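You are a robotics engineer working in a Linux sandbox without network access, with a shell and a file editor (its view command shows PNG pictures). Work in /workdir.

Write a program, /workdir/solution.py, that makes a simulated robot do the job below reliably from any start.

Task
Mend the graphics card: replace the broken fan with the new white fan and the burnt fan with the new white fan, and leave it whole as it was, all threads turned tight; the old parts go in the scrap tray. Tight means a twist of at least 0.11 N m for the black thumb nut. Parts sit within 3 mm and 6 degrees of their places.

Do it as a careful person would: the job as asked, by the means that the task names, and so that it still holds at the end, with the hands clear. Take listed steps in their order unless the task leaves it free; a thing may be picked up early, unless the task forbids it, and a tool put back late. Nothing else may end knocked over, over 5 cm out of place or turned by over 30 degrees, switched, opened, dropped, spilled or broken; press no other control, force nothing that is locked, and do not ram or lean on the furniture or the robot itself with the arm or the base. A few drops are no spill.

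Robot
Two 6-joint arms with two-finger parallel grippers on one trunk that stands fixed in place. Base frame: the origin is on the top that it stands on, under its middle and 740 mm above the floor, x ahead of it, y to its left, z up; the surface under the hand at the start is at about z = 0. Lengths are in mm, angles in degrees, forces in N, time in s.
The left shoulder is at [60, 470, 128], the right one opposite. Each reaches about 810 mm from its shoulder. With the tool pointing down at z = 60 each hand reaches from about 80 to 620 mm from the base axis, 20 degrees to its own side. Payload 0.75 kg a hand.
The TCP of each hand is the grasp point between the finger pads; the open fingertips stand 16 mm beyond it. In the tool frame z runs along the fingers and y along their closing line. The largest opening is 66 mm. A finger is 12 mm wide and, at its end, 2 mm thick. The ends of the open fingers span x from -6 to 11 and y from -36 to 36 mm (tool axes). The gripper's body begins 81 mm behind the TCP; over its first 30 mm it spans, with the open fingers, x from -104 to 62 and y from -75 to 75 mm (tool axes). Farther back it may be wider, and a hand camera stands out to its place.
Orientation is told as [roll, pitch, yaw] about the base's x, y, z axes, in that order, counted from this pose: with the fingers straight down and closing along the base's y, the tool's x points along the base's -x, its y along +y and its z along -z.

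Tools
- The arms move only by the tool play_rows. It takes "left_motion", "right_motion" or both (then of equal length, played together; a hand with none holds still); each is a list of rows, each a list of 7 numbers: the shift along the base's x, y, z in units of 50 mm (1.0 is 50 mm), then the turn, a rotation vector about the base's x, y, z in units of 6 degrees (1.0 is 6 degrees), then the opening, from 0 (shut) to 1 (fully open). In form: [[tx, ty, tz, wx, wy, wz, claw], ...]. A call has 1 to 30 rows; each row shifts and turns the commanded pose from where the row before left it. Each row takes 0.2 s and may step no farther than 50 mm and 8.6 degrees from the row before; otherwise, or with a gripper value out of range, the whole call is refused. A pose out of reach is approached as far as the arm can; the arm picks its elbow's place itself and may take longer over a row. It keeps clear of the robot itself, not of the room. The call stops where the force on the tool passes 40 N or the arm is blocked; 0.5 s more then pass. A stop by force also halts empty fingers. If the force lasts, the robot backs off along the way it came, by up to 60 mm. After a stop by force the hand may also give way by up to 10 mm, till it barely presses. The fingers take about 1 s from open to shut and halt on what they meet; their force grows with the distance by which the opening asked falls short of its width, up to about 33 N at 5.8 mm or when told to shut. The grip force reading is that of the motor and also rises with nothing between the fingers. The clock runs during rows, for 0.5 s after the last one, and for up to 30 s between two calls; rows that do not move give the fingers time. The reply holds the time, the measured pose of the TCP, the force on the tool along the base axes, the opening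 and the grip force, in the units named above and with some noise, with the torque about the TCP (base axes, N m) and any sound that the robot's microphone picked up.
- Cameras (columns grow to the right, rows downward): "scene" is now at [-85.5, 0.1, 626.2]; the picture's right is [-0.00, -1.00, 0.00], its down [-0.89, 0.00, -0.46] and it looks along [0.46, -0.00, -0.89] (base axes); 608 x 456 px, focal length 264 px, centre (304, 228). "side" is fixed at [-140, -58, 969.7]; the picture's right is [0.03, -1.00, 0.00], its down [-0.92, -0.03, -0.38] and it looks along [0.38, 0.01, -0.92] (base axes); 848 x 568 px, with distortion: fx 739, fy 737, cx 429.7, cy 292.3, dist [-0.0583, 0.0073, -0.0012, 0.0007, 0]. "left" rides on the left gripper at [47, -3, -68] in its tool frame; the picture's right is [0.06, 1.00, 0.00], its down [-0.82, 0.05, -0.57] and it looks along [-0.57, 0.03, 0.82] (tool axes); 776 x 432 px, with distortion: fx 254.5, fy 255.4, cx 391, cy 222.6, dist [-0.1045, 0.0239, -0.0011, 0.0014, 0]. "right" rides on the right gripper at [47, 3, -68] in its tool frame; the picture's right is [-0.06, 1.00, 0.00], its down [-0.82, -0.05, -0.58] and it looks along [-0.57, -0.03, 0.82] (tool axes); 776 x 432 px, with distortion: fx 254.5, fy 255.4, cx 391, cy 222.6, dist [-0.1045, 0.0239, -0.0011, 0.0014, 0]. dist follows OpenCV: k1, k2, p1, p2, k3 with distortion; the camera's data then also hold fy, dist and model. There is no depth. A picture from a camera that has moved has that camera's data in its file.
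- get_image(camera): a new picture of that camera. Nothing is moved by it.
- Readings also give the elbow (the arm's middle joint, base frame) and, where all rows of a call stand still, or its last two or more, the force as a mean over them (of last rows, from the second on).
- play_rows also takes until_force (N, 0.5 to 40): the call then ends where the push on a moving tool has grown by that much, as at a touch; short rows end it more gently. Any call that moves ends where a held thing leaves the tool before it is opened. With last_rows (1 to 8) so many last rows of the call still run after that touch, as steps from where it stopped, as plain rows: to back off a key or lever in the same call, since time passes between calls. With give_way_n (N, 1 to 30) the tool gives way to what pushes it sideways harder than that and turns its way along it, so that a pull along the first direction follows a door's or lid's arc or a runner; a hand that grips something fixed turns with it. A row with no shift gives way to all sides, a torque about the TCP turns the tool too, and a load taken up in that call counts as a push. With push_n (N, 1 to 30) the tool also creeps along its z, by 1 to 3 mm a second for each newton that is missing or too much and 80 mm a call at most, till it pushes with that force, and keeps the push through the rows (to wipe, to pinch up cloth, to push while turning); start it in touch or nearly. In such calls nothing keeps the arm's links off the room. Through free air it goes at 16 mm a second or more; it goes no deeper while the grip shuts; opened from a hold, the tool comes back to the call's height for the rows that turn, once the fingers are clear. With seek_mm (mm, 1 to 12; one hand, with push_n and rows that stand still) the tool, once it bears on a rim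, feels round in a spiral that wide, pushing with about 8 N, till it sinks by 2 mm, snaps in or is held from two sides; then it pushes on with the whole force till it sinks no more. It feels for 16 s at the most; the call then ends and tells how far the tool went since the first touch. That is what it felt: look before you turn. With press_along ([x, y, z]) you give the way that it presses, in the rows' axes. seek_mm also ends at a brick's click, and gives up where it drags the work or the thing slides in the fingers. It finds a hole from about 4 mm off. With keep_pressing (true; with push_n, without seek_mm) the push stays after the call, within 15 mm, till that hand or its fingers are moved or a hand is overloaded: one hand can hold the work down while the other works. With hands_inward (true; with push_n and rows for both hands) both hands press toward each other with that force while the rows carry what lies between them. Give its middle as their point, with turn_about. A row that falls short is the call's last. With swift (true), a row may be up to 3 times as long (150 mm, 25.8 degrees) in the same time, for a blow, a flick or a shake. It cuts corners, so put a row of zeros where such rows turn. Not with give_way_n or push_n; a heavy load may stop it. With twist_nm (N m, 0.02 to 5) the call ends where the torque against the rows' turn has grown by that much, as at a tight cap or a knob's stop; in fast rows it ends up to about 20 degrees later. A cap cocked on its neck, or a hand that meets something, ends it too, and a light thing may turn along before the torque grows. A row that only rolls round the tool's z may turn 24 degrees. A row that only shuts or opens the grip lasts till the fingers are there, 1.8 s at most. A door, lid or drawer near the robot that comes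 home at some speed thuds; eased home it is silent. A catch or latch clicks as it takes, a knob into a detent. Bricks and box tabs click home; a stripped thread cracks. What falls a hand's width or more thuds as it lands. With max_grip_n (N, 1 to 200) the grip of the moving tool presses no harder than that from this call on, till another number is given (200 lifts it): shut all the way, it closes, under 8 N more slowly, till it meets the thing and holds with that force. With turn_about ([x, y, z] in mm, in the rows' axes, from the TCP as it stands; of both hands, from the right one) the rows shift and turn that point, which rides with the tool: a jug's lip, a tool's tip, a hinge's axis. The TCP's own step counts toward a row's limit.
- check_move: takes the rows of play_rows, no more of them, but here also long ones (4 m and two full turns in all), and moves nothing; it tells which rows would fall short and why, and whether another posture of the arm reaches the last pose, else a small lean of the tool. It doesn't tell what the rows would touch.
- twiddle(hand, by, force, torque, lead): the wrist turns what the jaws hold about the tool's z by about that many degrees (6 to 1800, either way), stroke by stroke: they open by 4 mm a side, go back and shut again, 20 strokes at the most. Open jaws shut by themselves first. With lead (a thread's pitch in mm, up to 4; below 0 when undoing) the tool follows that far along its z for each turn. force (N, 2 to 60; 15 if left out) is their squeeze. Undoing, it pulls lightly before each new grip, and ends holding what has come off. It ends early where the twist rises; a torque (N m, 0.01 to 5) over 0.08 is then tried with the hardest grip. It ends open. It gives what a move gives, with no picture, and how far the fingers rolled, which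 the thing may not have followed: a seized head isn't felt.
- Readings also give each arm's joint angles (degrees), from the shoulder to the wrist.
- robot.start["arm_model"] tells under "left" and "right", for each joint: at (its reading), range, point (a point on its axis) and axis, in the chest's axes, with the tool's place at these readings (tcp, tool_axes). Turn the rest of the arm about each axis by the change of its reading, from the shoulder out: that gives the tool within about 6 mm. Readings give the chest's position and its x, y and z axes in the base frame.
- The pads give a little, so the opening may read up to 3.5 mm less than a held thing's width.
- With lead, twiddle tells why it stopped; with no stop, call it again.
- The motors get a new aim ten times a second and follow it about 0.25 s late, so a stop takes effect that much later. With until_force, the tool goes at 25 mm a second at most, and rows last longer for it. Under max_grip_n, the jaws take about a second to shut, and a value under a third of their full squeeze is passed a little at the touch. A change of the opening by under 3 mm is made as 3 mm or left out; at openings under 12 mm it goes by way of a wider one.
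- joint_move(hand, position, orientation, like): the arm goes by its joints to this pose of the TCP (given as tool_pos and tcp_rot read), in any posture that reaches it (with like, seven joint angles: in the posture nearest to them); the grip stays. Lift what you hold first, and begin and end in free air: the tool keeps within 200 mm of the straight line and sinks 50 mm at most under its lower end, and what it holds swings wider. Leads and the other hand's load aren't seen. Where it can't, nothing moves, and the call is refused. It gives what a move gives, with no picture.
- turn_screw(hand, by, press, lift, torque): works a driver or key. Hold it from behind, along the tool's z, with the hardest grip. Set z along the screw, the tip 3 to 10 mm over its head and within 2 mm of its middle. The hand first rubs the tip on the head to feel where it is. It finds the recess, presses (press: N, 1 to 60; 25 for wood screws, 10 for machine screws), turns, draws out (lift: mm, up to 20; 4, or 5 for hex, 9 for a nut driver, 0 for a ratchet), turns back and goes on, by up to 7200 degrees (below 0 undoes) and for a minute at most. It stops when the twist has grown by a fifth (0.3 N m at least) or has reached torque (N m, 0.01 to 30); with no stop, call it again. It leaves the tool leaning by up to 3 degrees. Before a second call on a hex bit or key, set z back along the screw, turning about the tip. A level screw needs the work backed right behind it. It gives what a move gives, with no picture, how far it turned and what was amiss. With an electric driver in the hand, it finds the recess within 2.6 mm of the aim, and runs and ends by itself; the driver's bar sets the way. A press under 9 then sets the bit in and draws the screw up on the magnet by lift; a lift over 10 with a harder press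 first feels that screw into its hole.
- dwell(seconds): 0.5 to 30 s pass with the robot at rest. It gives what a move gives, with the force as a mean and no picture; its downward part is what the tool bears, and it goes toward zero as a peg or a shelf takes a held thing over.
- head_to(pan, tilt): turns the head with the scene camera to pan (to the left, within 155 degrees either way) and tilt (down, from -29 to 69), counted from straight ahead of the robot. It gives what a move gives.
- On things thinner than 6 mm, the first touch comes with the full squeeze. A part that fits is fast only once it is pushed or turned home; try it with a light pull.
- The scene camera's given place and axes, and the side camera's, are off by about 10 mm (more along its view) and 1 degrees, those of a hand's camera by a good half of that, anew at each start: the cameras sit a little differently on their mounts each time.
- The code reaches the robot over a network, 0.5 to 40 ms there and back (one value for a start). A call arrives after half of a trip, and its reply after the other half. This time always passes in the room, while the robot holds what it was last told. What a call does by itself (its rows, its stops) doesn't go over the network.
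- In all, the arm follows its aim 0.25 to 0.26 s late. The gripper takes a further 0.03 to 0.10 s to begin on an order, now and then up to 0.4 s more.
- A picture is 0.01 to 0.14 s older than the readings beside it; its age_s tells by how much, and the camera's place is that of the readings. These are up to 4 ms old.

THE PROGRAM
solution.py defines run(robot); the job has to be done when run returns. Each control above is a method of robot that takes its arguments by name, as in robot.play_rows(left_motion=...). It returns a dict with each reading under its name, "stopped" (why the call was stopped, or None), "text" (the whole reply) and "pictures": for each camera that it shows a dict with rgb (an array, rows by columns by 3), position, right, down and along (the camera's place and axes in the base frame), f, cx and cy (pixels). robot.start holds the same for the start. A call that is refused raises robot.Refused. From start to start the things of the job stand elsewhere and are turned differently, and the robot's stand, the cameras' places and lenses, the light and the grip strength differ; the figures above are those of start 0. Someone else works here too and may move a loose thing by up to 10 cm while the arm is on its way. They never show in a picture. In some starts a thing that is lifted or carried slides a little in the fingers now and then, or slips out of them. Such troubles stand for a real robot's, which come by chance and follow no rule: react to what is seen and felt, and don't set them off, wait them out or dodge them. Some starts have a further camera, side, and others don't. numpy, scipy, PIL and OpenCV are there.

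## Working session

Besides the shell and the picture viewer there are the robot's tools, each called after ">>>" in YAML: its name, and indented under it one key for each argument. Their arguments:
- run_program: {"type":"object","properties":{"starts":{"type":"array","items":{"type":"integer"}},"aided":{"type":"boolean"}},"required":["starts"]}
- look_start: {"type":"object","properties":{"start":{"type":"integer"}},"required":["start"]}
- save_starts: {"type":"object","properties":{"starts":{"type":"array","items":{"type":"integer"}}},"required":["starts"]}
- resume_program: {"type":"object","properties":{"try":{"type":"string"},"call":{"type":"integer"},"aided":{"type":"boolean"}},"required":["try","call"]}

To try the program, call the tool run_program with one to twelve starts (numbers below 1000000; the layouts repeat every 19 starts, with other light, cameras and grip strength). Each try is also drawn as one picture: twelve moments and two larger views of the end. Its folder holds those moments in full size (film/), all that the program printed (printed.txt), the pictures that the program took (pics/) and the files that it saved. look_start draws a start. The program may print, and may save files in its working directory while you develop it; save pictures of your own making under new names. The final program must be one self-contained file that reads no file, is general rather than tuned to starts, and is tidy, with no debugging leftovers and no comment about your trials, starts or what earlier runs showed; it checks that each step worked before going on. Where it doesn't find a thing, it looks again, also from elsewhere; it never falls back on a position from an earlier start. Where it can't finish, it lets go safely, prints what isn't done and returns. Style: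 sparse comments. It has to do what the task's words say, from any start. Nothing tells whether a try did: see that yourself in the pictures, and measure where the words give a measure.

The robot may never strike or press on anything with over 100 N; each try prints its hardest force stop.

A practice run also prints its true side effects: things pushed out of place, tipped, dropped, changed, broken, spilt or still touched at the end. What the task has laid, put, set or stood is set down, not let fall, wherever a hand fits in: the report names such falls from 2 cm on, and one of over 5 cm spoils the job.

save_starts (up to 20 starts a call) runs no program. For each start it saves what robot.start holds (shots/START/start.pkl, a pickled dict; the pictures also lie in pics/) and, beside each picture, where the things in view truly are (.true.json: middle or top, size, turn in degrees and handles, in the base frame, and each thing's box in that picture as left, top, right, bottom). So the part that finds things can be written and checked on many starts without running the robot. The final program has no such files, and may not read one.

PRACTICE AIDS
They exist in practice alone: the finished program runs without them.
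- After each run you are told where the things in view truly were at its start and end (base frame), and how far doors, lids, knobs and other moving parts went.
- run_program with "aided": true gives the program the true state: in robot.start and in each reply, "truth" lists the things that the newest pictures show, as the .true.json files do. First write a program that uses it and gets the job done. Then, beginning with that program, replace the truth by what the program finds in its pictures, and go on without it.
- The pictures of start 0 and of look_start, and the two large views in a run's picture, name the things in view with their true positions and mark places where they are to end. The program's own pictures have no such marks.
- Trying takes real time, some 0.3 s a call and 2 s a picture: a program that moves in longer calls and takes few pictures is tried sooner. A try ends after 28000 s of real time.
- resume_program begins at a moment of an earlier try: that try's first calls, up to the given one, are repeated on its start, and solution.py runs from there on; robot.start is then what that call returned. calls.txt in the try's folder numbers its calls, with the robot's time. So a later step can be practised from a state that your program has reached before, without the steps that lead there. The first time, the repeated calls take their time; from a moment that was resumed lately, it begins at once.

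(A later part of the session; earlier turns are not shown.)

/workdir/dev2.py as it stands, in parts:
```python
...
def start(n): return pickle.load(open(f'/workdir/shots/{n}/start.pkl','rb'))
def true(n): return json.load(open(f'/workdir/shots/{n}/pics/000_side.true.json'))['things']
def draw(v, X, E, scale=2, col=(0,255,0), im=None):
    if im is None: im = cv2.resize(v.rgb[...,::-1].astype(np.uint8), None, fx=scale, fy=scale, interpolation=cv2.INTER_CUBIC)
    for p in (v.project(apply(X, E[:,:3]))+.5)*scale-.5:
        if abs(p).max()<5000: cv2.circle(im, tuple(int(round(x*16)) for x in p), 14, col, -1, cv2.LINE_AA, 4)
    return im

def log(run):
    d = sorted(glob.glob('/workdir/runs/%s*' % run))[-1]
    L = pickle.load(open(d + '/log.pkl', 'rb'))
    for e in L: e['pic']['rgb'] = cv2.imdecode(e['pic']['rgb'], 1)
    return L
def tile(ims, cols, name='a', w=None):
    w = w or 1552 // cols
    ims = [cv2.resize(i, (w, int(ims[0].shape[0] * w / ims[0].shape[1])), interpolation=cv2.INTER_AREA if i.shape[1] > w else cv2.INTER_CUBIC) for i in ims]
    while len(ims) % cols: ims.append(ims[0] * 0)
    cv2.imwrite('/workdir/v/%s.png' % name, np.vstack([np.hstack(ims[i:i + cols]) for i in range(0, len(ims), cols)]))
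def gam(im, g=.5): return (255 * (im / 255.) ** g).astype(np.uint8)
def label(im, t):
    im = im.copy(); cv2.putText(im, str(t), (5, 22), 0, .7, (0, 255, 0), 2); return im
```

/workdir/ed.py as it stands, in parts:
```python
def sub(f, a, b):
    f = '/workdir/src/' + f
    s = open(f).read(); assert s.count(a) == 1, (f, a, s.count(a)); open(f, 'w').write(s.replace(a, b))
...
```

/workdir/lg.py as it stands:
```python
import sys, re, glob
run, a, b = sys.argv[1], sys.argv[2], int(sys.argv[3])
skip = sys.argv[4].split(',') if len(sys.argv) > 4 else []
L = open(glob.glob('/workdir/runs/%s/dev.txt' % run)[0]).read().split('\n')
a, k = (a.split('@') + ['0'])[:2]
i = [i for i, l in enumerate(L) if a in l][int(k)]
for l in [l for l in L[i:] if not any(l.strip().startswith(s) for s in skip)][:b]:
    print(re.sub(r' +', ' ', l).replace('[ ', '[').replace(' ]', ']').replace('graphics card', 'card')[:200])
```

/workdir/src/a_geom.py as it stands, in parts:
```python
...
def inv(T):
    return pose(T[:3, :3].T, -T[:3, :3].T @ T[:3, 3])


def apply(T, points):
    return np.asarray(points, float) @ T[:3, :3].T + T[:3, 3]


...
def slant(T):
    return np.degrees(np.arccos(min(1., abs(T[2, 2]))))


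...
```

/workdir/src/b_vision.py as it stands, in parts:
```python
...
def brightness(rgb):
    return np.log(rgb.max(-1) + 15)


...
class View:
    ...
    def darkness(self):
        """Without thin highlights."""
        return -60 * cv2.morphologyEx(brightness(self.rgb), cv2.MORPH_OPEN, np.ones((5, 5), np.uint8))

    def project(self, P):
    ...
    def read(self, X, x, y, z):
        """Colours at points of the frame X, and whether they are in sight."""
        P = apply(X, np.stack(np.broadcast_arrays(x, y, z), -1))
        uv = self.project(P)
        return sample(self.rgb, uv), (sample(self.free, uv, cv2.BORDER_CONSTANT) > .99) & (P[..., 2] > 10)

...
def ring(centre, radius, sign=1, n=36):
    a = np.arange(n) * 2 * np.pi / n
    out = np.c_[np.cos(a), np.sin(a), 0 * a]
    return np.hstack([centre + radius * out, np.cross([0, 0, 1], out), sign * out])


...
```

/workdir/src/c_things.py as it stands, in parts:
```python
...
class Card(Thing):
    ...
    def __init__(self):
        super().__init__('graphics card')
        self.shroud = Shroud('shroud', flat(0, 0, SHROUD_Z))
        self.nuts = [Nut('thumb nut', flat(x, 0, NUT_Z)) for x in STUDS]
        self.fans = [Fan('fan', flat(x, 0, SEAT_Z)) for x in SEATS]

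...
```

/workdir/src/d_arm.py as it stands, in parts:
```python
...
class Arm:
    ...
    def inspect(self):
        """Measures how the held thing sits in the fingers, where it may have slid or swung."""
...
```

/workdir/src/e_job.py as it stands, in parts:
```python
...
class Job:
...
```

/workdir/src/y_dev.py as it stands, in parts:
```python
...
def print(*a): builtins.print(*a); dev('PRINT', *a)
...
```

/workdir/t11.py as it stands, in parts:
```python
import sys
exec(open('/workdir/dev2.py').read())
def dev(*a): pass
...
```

```bash
cd /workdir; cat > t14.py <<'EOF'
import sys
exec(open('/workdir/dev2.py').read())
def dev(*a): pass
def dev_picture(*a): pass
def dev_look(*a): pass
FITS=[]
class Old(Nut):
    def edges(self, view, X):
        rings = np.array([ring([0, 0, z], r) for r, z in ((8.8, 18), (8.8, 6), (7, 0))])
        eye = inv(X)[:3, 3]
        out = ((rings[..., :2] - eye[:2]) * rings[..., 6:8]).sum(-1) / (eye[2] - rings[..., 2])
        return [(-view.rgb.max(2), rings[out.argmax(0), np.arange(rings.shape[1])])]
    def trust(self, view, X): return 1
class R: pass
r=R(); r.start=start(100); job=Job(r)
ims=[]
for run in sys.argv[1:]:
    L=log(run)
    for i,e in enumerate(L):
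        if e.get('held')=='thumb nut' and 'thing' not in e:
            arm=job.arms[e['h']=='right']; arm.mount=e['M']; arm.width=e['w']; arm.snap=lambda: View(e['pic'])
            out=[]
            for C in (Old,Nut):
                arm.held=C('n'); arm.hold=e['hold']; FITS.clear(); arm.inspect(); out.append(arm.hold)
                v=View(e['pic']); X=inv(arm.mount)@arm.hold; u,w=v.project(apply(X,[0,0,9])).round().astype(int)
                im=draw(v,X,arm.held.edges(v,X)[0][1],scale=4); ims.append(label(gam(im[4*(w-45):4*(w+45),4*(u-45):4*(u+45)]),'%d %s'%(i,C.__name__)))
            print(run,i,e['hold'][:3,3],out[0][:3,3],out[1][:3,3], round(slant(out[0]),1), round(slant(out[1]),1))
tile(ims[:24],6)
EOF
timeout 500 python3 t14.py 067_start200 067_start203 067_start205 067_start206 067_start209 2>&1 | cut -c1-220
```

```text
067_start200 19 [-0.83  0.   21.61] [-0.84  0.04 21.58] [-1.15  0.04 22.11] 0.0 0.1
067_start200 27 [-0.09 -0.   22.38] [-0.09  0.06 22.3 ] [-0.42  0.1  22.89] 0.0 0.1
067_start200 76 [ 0.04  0.   20.57] [-0.67  0.04 21.3 ] [-1.09  0.09 21.99] 0.0 0.0
067_start200 77 [-0.67  0.04 21.3 ] [-0.65  0.05 21.31] [-1.    0.1  21.98] 0.0 0.0
067_start200 78 [-0.67  0.04 21.3 ] [-0.64  0.02 21.33] [-1.05  0.08 22.07] 0.0 0.0
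067_start200 83 [-0.94  0.   21.57] [-1.14  0.02 22.45] [-1.54  0.05 23.13] 0.0 0.1
067_start200 84 [-1.14  0.02 22.45] [-1.82 -0.06 22.06] [-2.14 -0.06 22.59] 0.0 0.1
067_start200 85 [-1.14  0.02 22.45] [-1.82 -0.06 22.05] [-2.18 -0.06 22.69] 0.0 0.1
067_start203 19 [ 0.59 -0.   23.05] [ 1.11 -0.07 22.47] [ 0.91 -0.03 22.92] 0.0 0.0
067_start203 27 [ 0.27 -0.   21.82] [ 0.46 -0.05 22.25] [-0.11 -0.1  23.29] 0.0 0.1
067_start203 82 [ 0.17  0.   21.75] [ 0.68 -0.15 22.83] [ 0.47 -0.1  23.25] 0.1 0.1
067_start203 85 [ 0.68 -0.15 22.83] [ 0.45 -0.11 23.72] [ 0.16 -0.06 24.3 ] 0.1 0.2
067_start203 86 [ 0.45 -0.11 23.72] [ 0.63 -0.14 23.53] [ 0.34 -0.03 24.1 ] 0.1 0.1
067_start203 87 [ 0.45 -0.11 23.72] [ 0.71 -0.15 23.44] [ 0.46 -0.09 23.97] 0.1 0.1
067_start203 92 [ 0.78  0.   22.36] [ 0.35 -0.1  23.29] [-0.46 -0.11 24.69] 0.3 0.3
067_start203 93 [ 0.35 -0.1  23.29] [ 0.4  -0.11 23.16] [-0.09 -0.09 24.11] 0.3 0.3
067_start203 94 [ 0.35 -0.1  23.29] [ 0.44 -0.09 23.15] [-0.12 -0.05 24.21] 0.3 0.3
067_start205 19 [-0.37  0.   22.43] [-0.17  0.07 22.07] [-0.41  0.08 22.54] 0.0 0.0
067_start205 27 [-0.66 -0.   23.09] [-0.19 -0.11 23.57] [-0.47 -0.04 24.15] 0.0 0.1
067_start205 73 [ 0.97  0.   21.12] [ 0.7  -0.01 21.74] [ 0.25  0.01 22.46] 0.7 0.7
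067_start205 74 [ 0.7  -0.01 21.74] [ 0.94 -0.   21.96] [ 0.66 -0.04 22.51] 0.7 0.7
067_start205 75 [ 0.7  -0.01 21.74] [ 0.95  0.   21.94] [ 0.64 -0.01 22.53] 0.7 0.7
067_start205 80 [-0.22  0.   21.79] [-0.3  -0.07 22.79] [-0.8  -0.02 23.69] 0.5 0.5
067_start205 81 [-0.3  -0.07 22.79] [ 0.23 -0.09 21.87] [-0.07 -0.11 22.41] 0.4 0.4
067_start205 82 [-0.3  -0.07 22.79] [ 0.39 -0.12 21.66] [-0.06 -0.16 22.41] 0.4 0.4
067_start206 20 [ 0.48  0.   22.9 ] [ 0.47 -0.01 23.  ] [-0.03  0.03 23.77] 0.0 0.1
067_start206 28 [-0.16  0.   22.04] [-0.17  0.02 22.31] [-0.6  -0.01 22.98] 0.0 0.1
067_start206 93 [ 0.19  0.   21.44] [ 0.42 -0.03 21.9 ] [-0.23  0.07 22.78] 0.3 0.2
067_start206 94 [ 0.42 -0.03 21.9 ] [ 0.38 -0.04 21.96] [-0.11 -0.01 22.74] 0.3 0.2
067_start206 95 [ 0.42 -0.03 21.9 ] [ 0.42 -0.04 21.92] [-0.01 -0.01 22.6 ] 0.3 0.2
067_start206 100 [ 0.25  0.   21.38] [-0.34  0.02 21.89] [-0.94 -0.05 22.78] 0.1 0.2
067_start206 101 [-0.34  0.02 21.89] [ 0.21  0.08 21.3 ] [-0.15  0.08 21.79] 0.1 0.1
067_start206 102 [-0.34  0.02 21.89] [ 0.23  0.09 21.27] [-0.13  0.08 21.78] 0.1 0.1
067_start209 19 [ 0.62 -0.   23.35] [ 0.53 -0.12 22.75] [ 0.08 -0.08 23.43] 0.0 0.0
067_start209 27 [ 0.77  0.   23.13] [ 1.34  0.1  24.92] [ 0.9   0.04 25.69] 0.0 0.1
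067_start209 72 [-0.2   0.   21.02] [-0.68 -0.03 21.79] [-1.21  0.05 22.45] 0.1 0.1
067_start209 73 [-0.68 -0.03 21.79] [-0.59 -0.02 21.88] [-1.12  0.02 22.81] 0.1 0.1
067_start209 74 [-0.68 -0.03 21.79] [-0.54 -0.02 21.84] [-1.1   0.03 22.81] 0.1 0.1
067_start209 79 [ 0.23  0.   21.3 ] [ 0.04  0.04 21.99] [-0.51 -0.1  22.88] 0.4 0.4
067_start209 80 [ 0.04  0.04 21.99] [ 0.44  0.04 21.36] [ 0.24  0.06 21.69] 0.4 0.3
067_start209 81 [ 0.04  0.04 21.99] [ 0.24  0.01 21.6 ] [ 0.01  0.04 21.98] 0.4 0.4
```

View /workdir/v/a.png

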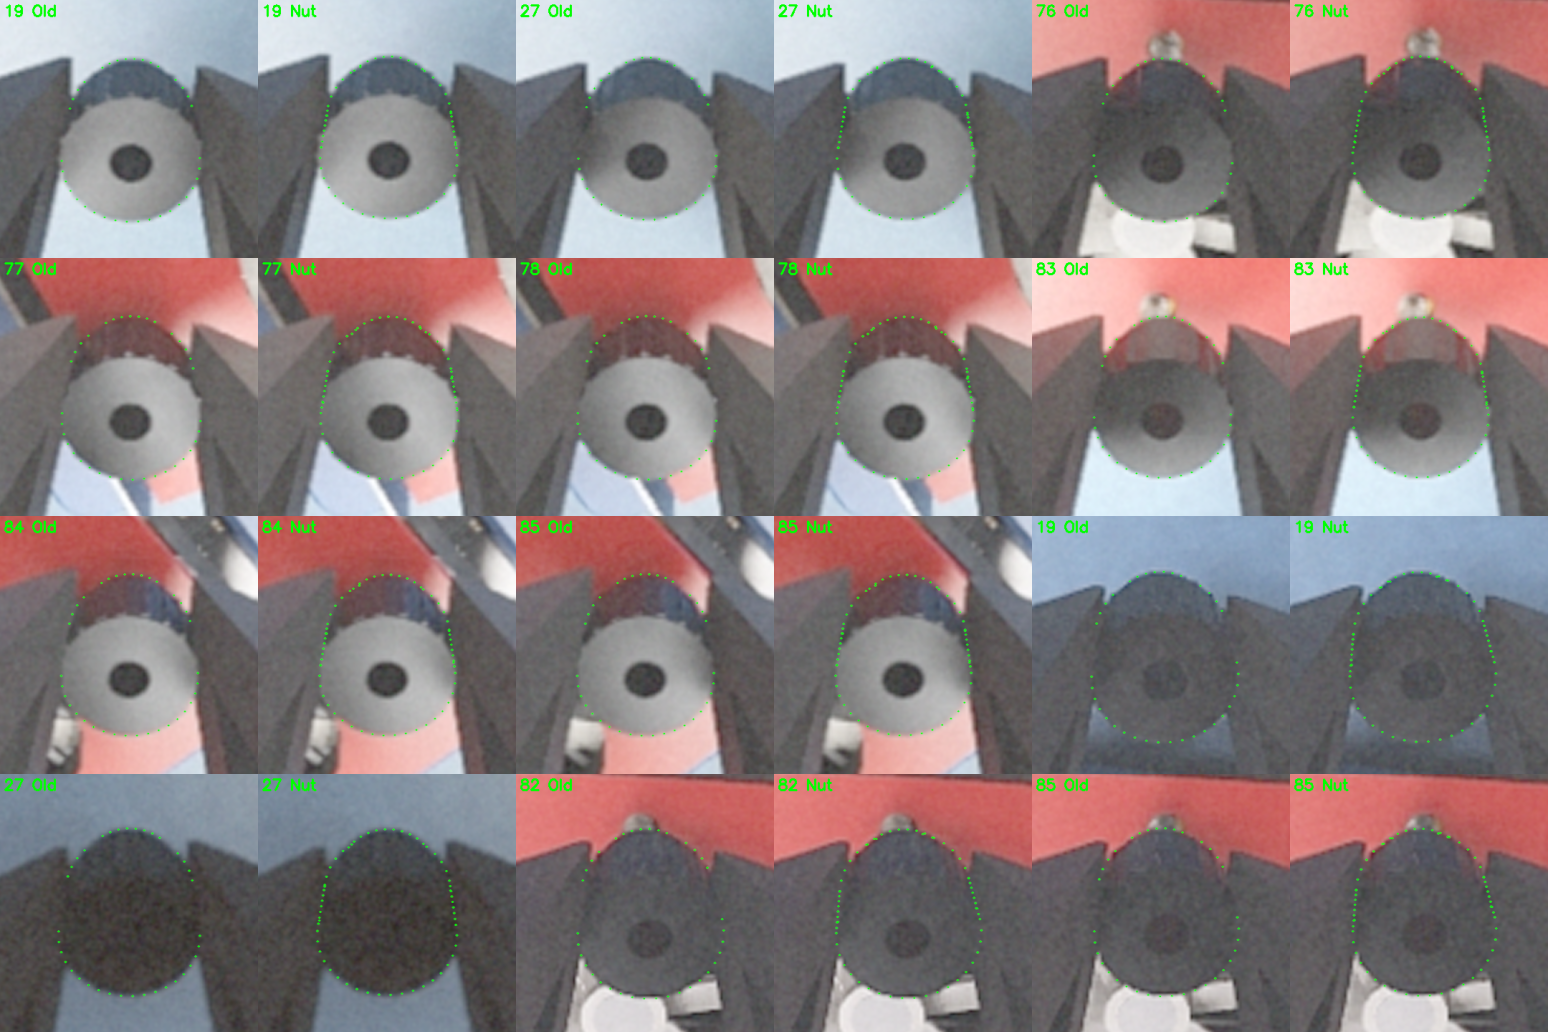

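```bash
cd /workdir; python3 - <<'EOF'
exec(open('ed.py').read())
sub('b_vision.py', "return -60 * cv2.morphologyEx(brightness(self.rgb), cv2.MORPH_OPEN, np.ones((5, 5), np.uint8))", "return -cv2.morphologyEx(self.rgb.max(2), cv2.MORPH_OPEN, np.ones((5, 5), np.uint8))")
EOF
timeout 500 python3 t14.py 067_start200 067_start203 067_start206 2>&1 | cut -c1-220 | awk 'NR%2==0'; python3 t13.py | cut -c1-200
```

```text
067_start200 27 [-0.09 -0.   22.38] [-0.09  0.06 22.3 ] [-0.1   0.08 22.34] 0.0 0.0
067_start200 77 [-0.67  0.04 21.3 ] [-0.65  0.05 21.31] [-0.7   0.09 21.42] 0.0 0.0
067_start200 83 [-0.94  0.   21.57] [-1.14  0.02 22.45] [-1.22  0.02 22.59] 0.0 0.0
067_start200 85 [-1.14  0.02 22.45] [-1.82 -0.06 22.05] [-1.85 -0.07 22.11] 0.0 0.0
067_start203 27 [ 0.27 -0.   21.82] [ 0.46 -0.05 22.25] [ 0.39 -0.08 22.41] 0.0 0.0
067_start203 85 [ 0.68 -0.15 22.83] [ 0.45 -0.11 23.72] [ 0.38 -0.09 23.91] 0.1 0.1
067_start203 87 [ 0.45 -0.11 23.72] [ 0.71 -0.15 23.44] [ 0.61 -0.1  23.66] 0.1 0.1
067_start203 93 [ 0.35 -0.1  23.29] [ 0.4  -0.11 23.16] [ 0.38 -0.12 23.24] 0.3 0.3
067_start206 20 [ 0.48  0.   22.9 ] [ 0.47 -0.01 23.  ] [ 0.46  0.01 23.02] 0.0 0.0
067_start206 93 [ 0.19  0.   21.44] [ 0.42 -0.03 21.9 ] [ 0.35  0.04 21.96] 0.3 0.3
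067_start206 95 [ 0.42 -0.03 21.9 ] [ 0.42 -0.04 21.92] [ 0.38 -0.03 21.99] 0.3 0.3
067_start206 101 [-0.34  0.02 21.89] [ 0.21  0.08 21.3 ] [ 0.17  0.07 21.39] 0.1 0.1
    0.5 [1.0, 0.93] [(60, 0.82, 0.3), (60, 0.82, 0.3), (60, 0.82, 0.3)] [(np.float64(257.4), -89, -1), (np.float64(251.4), -89, -1), (np.float64(248.7), -89, -1)]
    1 [1.0, 0.93] [(41, 0.73, 0.2), (32, 0.57, 0.3), (30, 0.55, 0.4)] [(np.float64(62.8), 0, 54)]
    False [1.0, 0.93] [(40, 0.73, 0.2), (35, 0.62, 0.3), (33, 0.59, 0.3)] [(np.float64(65.6), 0, 1), (np.float64(62.1), 0, 50)]
232 True 0.5 [  29.21 -156.59   -1.24] 2.4
    0 [1.05, 0.95] [(37, 0.66, 0.4), (36, 0.64, 0.6), (36, 0.64, 0.6)] [(np.float64(84.2), 0, 1), (np.float64(79.4), 0, 1), (np.float64(59.6), 0, 0)]
    1 [1.05, 0.95] [(43, 0.67, 0.6), (43, 0.67, 0.6), (41, 0.67, 0.3)] [(np.float64(76.2), 0, 1), (np.float64(76.0), 0, 1), (np.float64(63.8), 0, 44)]
    0.5 [1.05, 0.95] [(62, 0.87, 0.4), (61, 0.85, 0.4), (60, 0.83, 0.4)] [(np.float64(488.9), -88, 0), (np.float64(436.4), -87, 0), (np.float64(398.4), -89, 0)]
236 True 0.5 [  30.66 -158.17   -0.4 ] 2.5
    0 [0.95, 0.94, 0.68] [(37, 0.66, 0.3), (36, 0.55, 1.8), (32, 0.57, 0.4)] [(np.float64(39.5), 0, 54)]
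    1 [0.95, 0.94, 0.68] [(42, 0.62, 1.8), (36, 0.64, 0.3), (40, 0.59, 1.8)] [(np.float64(40.4), 0, 55), (np.float64(37.7), 0, 62)]
    0.5 [0.95, 0.94, 0.68] [(69, 0.86, 0.3), (66, 0.82, 0.3), (65, 0.81, 0.3)] [(np.float64(273.2), -88, 1), (np.float64(234.6), -88, 1), (np.float64(221.0), -88, 0)]
239 True 0.5 [  32.48 -159.52    0.6 ] 3.6
    0 [1.03, 0.94] [(38, 0.68, 0.5), (38, 0.68, 0.5), (38, 0.68, 0.5)] [(np.float64(81.3), 0, -1), (np.float64(81.2), 0, -1), (np.float64(80.9), 0, -1)]
    1 [1.03, 0.94] [(43, 0.7, 0.5), (43, 0.7, 0.5), (34, 0.61, 0.5)] [(np.float64(103.2), 0, -1), (np.float64(103.1), 0, -1), (np.float64(12.5), 0, -1)]
    0.5 [1.03, 0.94] [(65, 0.92, 0.3), (65, 0.92, 0.3), (64, 0.9, 0.3)] [(np.float64(584.6), -87, -1), (np.float64(584.4), -87, -1), (np.float64(548.5), -87, -1)]
244 True 0.5 [  30.44 -156.5    -0.73] 2.4
    0 [0.94, 0.94, 0.67] [(31, 0.55, 0.3), (29, 0.52, 0.3), (27, 0.49, 0.3)] []
    1 [0.94, 0.94, 0.67] [(30, 0.54, 0.3), (29, 0.52, 0.4), (28, 0.5, 0.4)] []
    0.5 [0.94, 0.94, 0.67] [(70, 0.85, 0.4), (68, 0.83, 0.4), (68, 0.83, 0.4)] [(np.float64(277.0), -88, 0), (np.float64(237.1), -89, 0), (np.float64(237.1), -89, 0)]
246 True 0.5 [  32.66 -160.7     0.35] 3.7
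    0 [1.12, 0.92] [(35, 0.62, 0.5), (32, 0.56, 0.6), (31, 0.56, 0.5)] [(np.float64(87.6), 0, 1)]
    1 [1.12, 0.92] [(38, 0.59, 0.5), (37, 0.58, 0.5), (37, 0.58, 0.5)] []
    0.5 [1.12, 0.92] [(70, 0.99, 0.4), (70, 0.99, 0.4), (70, 0.99, 0.4)] [(np.float64(797.2), -87, 0), (np.float64(797.1), -87, 0), (np.float64(797.0), -87, 0)]
600 True 0.5 [  25.6  -136.02   -0.16] 2.5
    0 [1.16] [(36, 0.61, 0.4), (36, 0.61, 0.4), (33, 0.58, 0.4)] [(np.float64(75.4), 0, 2), (np.float64(75.4), 0, 2)]
    1 [1.16] [(36, 0.61, 0.5), (36, 0.58, 0.4), (35, 0.56, 0.6)] [(np.float64(78.3), 0, 2)]
    0.5 [1.16] [(60, 0.86, 0.3), (60, 0.86, 0.3), (56, 0.82, 0.3)] [(np.float64(459.6), -88, 0), (np.float64(455.9), -88, 0), (np.float64(360.8), -88, 0)]
611 True 0.5 [  26.72 -139.05    0.3 ] 1.3
    0 [1.13] [(36, 0.59, 0.4), (36, 0.59, 0.4), (35, 0.56, 0.5)] []
    1 [1.13] [(39, 0.63, 0.4), (38, 0.61, 0.4), (38, 0.61, 0.5)] [(np.float64(50.5), 0, 2), (np.float64(45.3), 0, 2), (np.float64(45.1), 0, 2)]
    0.5 [1.13] [(53, 0.77, 0.4), (51, 0.74, 0.4), (44, 0.63, 0.5)] [(np.float64(155.6), -88, 0), (np.float64(132.9), -88, 0), (np.float64(57.2), -14, -1)]
637 True 0.5 [  24.77 -137.84    0.06] 1.3
```

```bash
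cd /workdir; for r in 067_start200 067_start203 067_start206; do echo $r; python3 lg.py $r 'STEP put_on_nut' 400 look,settle,twist,follow,inspect,plan,call,TEXT | cut -c1-110 | head -42; done
```

```text
067_start200
STEP put_on_nut thumb nut t 518.1
 NOT SEEN look #69 left thumb nut [] []
PRINT put_on_nut: the thumb nut is not to be seen
STEP put_on_nut thumb nut t 525.1
 NOT SEEN look #70 left thumb nut [] []
 candidates thumb nut [(1.07, [37.0, 226.0]), (0.75, [-30.0, 189.0]), (0.36, [-98.0, 423.0]), (0.07, [-67.0, 2
 over [-0.21 -0.04 6.47 0.59 -0.52 0.26]
 over [-0.99 0.06 0.73 -0.17 0.09 -0.22]
 pull 0.02 5.0 -12
 pulled 0.09 -0.04
STEP put_on_nut thumb nut t 664.0
 over [-0.12 0.2 6.39 -0.03 -0.49 0.24]
 over [1.29 0.97 4.21 -0.03 -0.59 0.16]
 over [0.39 -0.02 5.32 -0.13 -0.59 0.25]
 over [1.52 0.16 3.93 -0.12 -0.7 -0.04]
 over [-1.26 -0.45 5.51 -0.24 -0.1 0.02]
 over [-0.82 -0.01 2.92 -0.23 0.1 -0.07]
 over [0.84 0.94 5.46 0.17 -0.49 0.14]
 over [1.69 1.31 4.09 0.07 -0.51 -0.15]
 over [-0.13 -0.96 6.94 -0.34 -0.3 0.12]
 over [1.23 -0.41 3.86 -0.33 -0.42 -0.26]
 over [-1.49 1.09 7.03 0.16 0.11 0.1]
 over [-0.8 1.04 3.96 0.07 0.19 -0.28]
 over [1.33 0.2 6.12 -0.13 -0.5 0.13]
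 over [1.71 0.31 4.03 -0.13 -0.51 -0.15]
 over [-1.27 -1.16 6.14 -0.44 0.09 0.]
 over [-1.26 -0.45 -0.22 -0.63 0.67 -0.58]
 pull 0.0 8.0 -8
 pulled 0.01 -0.38
STEP leave t 852.1
PRINT The card is mended.

067_start203
STEP put_on_nut thumb nut t 603.1
 over [-0.14 -0.12 7.3 0.1 -0.58 0.64]
 over [-0.18 -0.18 5.22 -0.02 -0.28 0.54]
 over [0.21 -0.43 6.19 -0.02 -0.57 0.34]
 over [-0.36 -0.68 2.52 -0.24 -0.07 0.03]
 over [-0.6 0.29 7.11 0.18 -0.57 0.34]
 over [-1.15 -0.72 2.25 -0.14 0.13 0.04]
 over [1.02 0.16 6.38 0.18 -0.87 0.23]
 over [1.16 0.03 6.28 0.17 -0.77 -0.06]
 over [-0.14 -0.88 5.91 -0.03 -0.37 -0.06]
 over [-0.86 -0.77 2.15 -0.15 0.14 -0.36]
 over [-0.29 1.08 6.43 0.48 -0.57 0.25]
 over [0.87 1.27 6.51 0.58 -0.87 0.14]
 over [1.78 -0.1 6.76 0.28 -1.07 0.13]
 over [2.07 -0.14 6.66 0.27 -1.06 -0.17]
 over [-1.54 -0.98 6.38 0.59 -0.18 0.16]
 over [-1.12 -1.08 2.12 0.36 0.43 -0.45]
 over [0.65 1.8 7.22 0.78 -0.86 -0.05]
 over [0.61 1.4 6.44 0.77 -0.66 -0.25]
PRINT put_on_nut: the thumb nut does not take the thread
STEP put_on_nut thumb nut t 670.8
 over [0.02 -0.33 7.06 0.23 -0.76 0.15]
 over [-1.24 -0.62 0.75 0.01 0.34 0.14]
 pull 0.03 6.4 -7
 pulled 0.18 0.06
STEP put_on_nut thumb nut t 783.6
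 over [-0.19 -0.53 7.44 -1.15 -0.67 -0.37]
 over [1.25 -1.39 -0.7 -1. -0.5 0.15]
 pull -0.0 7.3 -9
 pulled -0.02 0.05
STEP leave t 916.2
PRINT The card is mended.

067_start206
STEP put_on_nut thumb nut t 663.5
 over [-0.08 0.42 7.17 0.01 -0.16 0.09]
 over [0.4 1.04 0.02 -0.08 0.45 -0.12]
 pull 0.02 8.5 -9
 pulled 0.1 -0.03
STEP put_on_nut thumb nut t 815.8
 over [0.46 0.08 7.37 -0.14 -0.74 0.22]
 over [-0.92 0.25 -0.06 0.51 0.29 0.21]
 pull -0.0 5.9 -13
 pulled -0.0 -0.01
STEP leave t 955.5
PRINT The card is mended.
```

```bash
cd /workdir; python3 - <<'EOF'
exec(open('/workdir/dev2.py').read())
import collections
D=collections.defaultdict(list)
for n in range(100,119):
    for t in true(n): D[t['name']].append(t)
for k,v in D.items():
    print(k,len(v),{a:b for a,b in v[0].items() if a not in('box','name','handles')})
    c=np.array([t.get('centre',t.get('top')) for t in v]); print('     ',c.min(0),c.max(0))
s=start(100); print(s['arm_model']['left'])
EOF
grep -h 'spot' runs/057_*/dev.txt runs/067_*/dev.txt | grep nut | cut -c1-80 | head -40
```

```text
clamped graphics card 19 {'centre': [158.0, -24.0, 36.0], 'size': [290.0, 120.0, 72.0], 'yaw': -96.0, 'tilt': 0, 'foot_top_z': [0.0, 72.0]}
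      [138. -95.  36.] [269. 162.  36.]
white fan 57 {'centre': [194.0, 311.0, 10.0], 'size': [50.0, 50.0, 12.0], 'yaw': -96.0, 'tilt': 0, 'foot_top_z': [4.0, 16.0]}
      [138. -95.  10.] [269. 488.  54.]
red shroud 19 {'centre': [158.0, -24.0, 59.0], 'size': [216.0, 58.0, 9.0], 'yaw': -96.0, 'tilt': 0, 'foot_top_z': [54.0, 63.0]}
      [138. -95.  59.] [269. 162.  59.]
black thumb nut 38 {'centre': [168.0, 75.0, 72.0], 'size': [18.0, 18.0, 18.0], 'yaw': -96.0, 'tilt': 0, 'foot_top_z': [63.0, 81.0]}
      [ 137. -194.   72.] [273. 260.  72.]
broken fan 19 {'centre': [164.0, 34.0, 54.0], 'size': [50.0, 50.0, 12.0], 'yaw': -96.0, 'tilt': 0, 'foot_top_z': [48.0, 60.0]}
      [137. -37.  54.] [272. 219.  54.]
burnt fan 19 {'centre': [152.0, -82.0, 54.0], 'size': [50.0, 50.0, 12.0], 'yaw': -96.0, 'tilt': 0, 'foot_top_z': [48.0, 60.0]}
      [ 138. -153.   54.] [267. 105.  54.]
vga scrap 19 {'top': [192.0, -297.0, 4.0], 'size': [158.0, 98.0], 'yaw': -113.0}
      [ 182. -379.    4.] [ 251. -144.    4.]
graphics card leaflet 18 {'centre': [427.0, 120.0, 133.0], 'size': [420.0, 193.0, 265.0], 'yaw': -108.0, 'tilt': 0, 'foot_top_z': [0.0, 265.0]}
      [ 400. -105.  133.] [490. 253. 133.]
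scrap tray 19 {'centre': [192.0, -297.0, 14.0], 'size': [170.0, 110.0, 28.0], 'yaw': -113.0, 'tilt': 0, 'foot_top_z': [0.0, 28.0]}
      [ 182. -379.   14.] [ 251. -144.   14.]
spares tray 19 {'centre': [190.0, 269.0, 6.0], 'size': [170.0, 100.0, 12.0], 'yaw': -96.0, 'tilt': 0, 'foot_top_z': [0.0, 12.0]}
      [183. 199.   6.] [240. 446.   6.]
yellow cloth 10 {'centre': [293.0, -637.0, 18.0], 'corners': [[373.0, -556.0, 3.0], [177.0, -649.0, 16.0], [178.0, -652.0, 2.0], [396.0, -631.0, 9.0]], 'top_z': 53.0, 'own_corners': [[178.0, -652.0, 2.0], [280.0, -632.0, 1.0], [345.0, -559.0, 6.0], [255.0, -689.0, 2.0]], 'lies_open': 0.22}
      [ 293. -687.   18.] [ 293. -487.   18.]
orange staff t-shirt 5 {'centre': [327.0, 597.0, 48.0], 'corners': [[429.0, 682.0, 6.0], [252.0, 660.0, 65.0], [256.0, 507.0, 7.0], [475.0, 533.0, 11.0]], 'top_z': 148.0, 'own_corners': [[336.0, 503.0, 8.0], [308.0, 607.0, 6.0], [457.0, 517.0, 16.0], [268.0, 528.0, 5.0]], 'lies_open': 0.12, 'neck': [360.0, 708.0, 8.0]}
      [327. 597.  48.] [327. 647.  48.]
wash basket 5 {'centre': [350.0, 605.0, 35.0], 'size': [235.0, 305.0, 70.0], 'yaw': -90.0, 'tilt': 0, 'foot_top_z': [0.0, 70.0]}
      [350. 605.  35.] [350. 655.  35.]
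{'at': [63.41, 36.31, 0.01, 36.72, 0.06, 108.42, 62.93], 'range': [[-175.0, 175.0], [-104.0, 70.0], [0.0, 0.0], [2.0, 178.0], [-175.0, 175.0], [-105.0, 126.0], [-175.0, 175.0]], 'point': [[60.0, 470.0, -48.0], [60.0, 470.0, 0.0], [60.0, 470.0, 0.0], [161.0, 268.2, 206.5], [246.6, 97.2, 264.9], [289.4, 11.7, 294.1], [288.1, 14.0, 189.4]], 'axis': [[0.0, 0.0, -1.0], [0.8942, 0.4476, 0.0], [0.0, 0.0, 0.0], [0.8942, 0.4476, 0.0], [-0.4281, 0.8553, -0.292], [0.8944, 0.4473, -0.0011], [0.0122, -0.022, 0.9997]], 'slides': [False, False, False, False, False, False, False], 'tcp': [287.0, 16.1, 94.4], 'tool_axes': [[-0.9999, 0.0079, 0.0116], [0.0081, 0.9997, 0.0219], [-0.0114, 0.022, -0.9997]]}
   spot thumb nut left 47 [ 36. 148.] -90
   spot thumb nut right 47 [140. -56.] 80
   spot thumb nut left 45 [176. 236.] -60
   spot thumb nut right 48 [ 124. -148.] 80
   spot thumb nut left 47 [  8. 152.] 80
   spot thumb nut right 45 [ 136. -160.] 80
   spot thumb nut left 45 [104. 168.] -80
   spot thumb nut right 47 [ 100. -232.] 80
   spot thumb nut left 47 [ 64. 136.] -90
   spot thumb nut right 47 [ 100. -228.] 80
   spot thumb nut left 45 [104. 112.] -80
   spot thumb nut right 47 [   8. -164.] -80
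   spot thumb nut left 45 [-16. 248.] 70
   spot thumb nut left 47 [  0. 152.] 80
   spot thumb nut left 45 [100. 124.] -80
   spot thumb nut right 47 [  -8. -152.] -80
   spot thumb nut left 42 [200. 228.] -60
   spot thumb nut right 47 [ 112. -100.] 80
   spot thumb nut left 43 [128. 216.] -80
   spot thumb nut right 47 [  96. -116.] 80
   spot thumb nut left 48 [108. 176.] -80
   spot thumb nut right 39 [  -8. -152.] -80
   spot thumb nut left 39 [-20. 152.] 80
   spot thumb nut right 45 [144. -96.] 80
   spot thumb nut left 40 [-28. 268.] 70
   spot thumb nut left 35 [-36. 184.] 70
   spot thumb nut left 40 [124. 212.] -80
   spot thumb nut right 47 [  96. -116.] 80
   spot thumb nut left 35 [-20. 152.] 80
   spot thumb nut right 45 [ 148. -104.] 80
   spot thumb nut left 47 [132.  72.] -80
   spot thumb nut right 47 [  28. -192.] -80
   spot thumb nut left 47 [116.  96.] -80
   spot thumb nut right 47 [  28. -148.] -80
```

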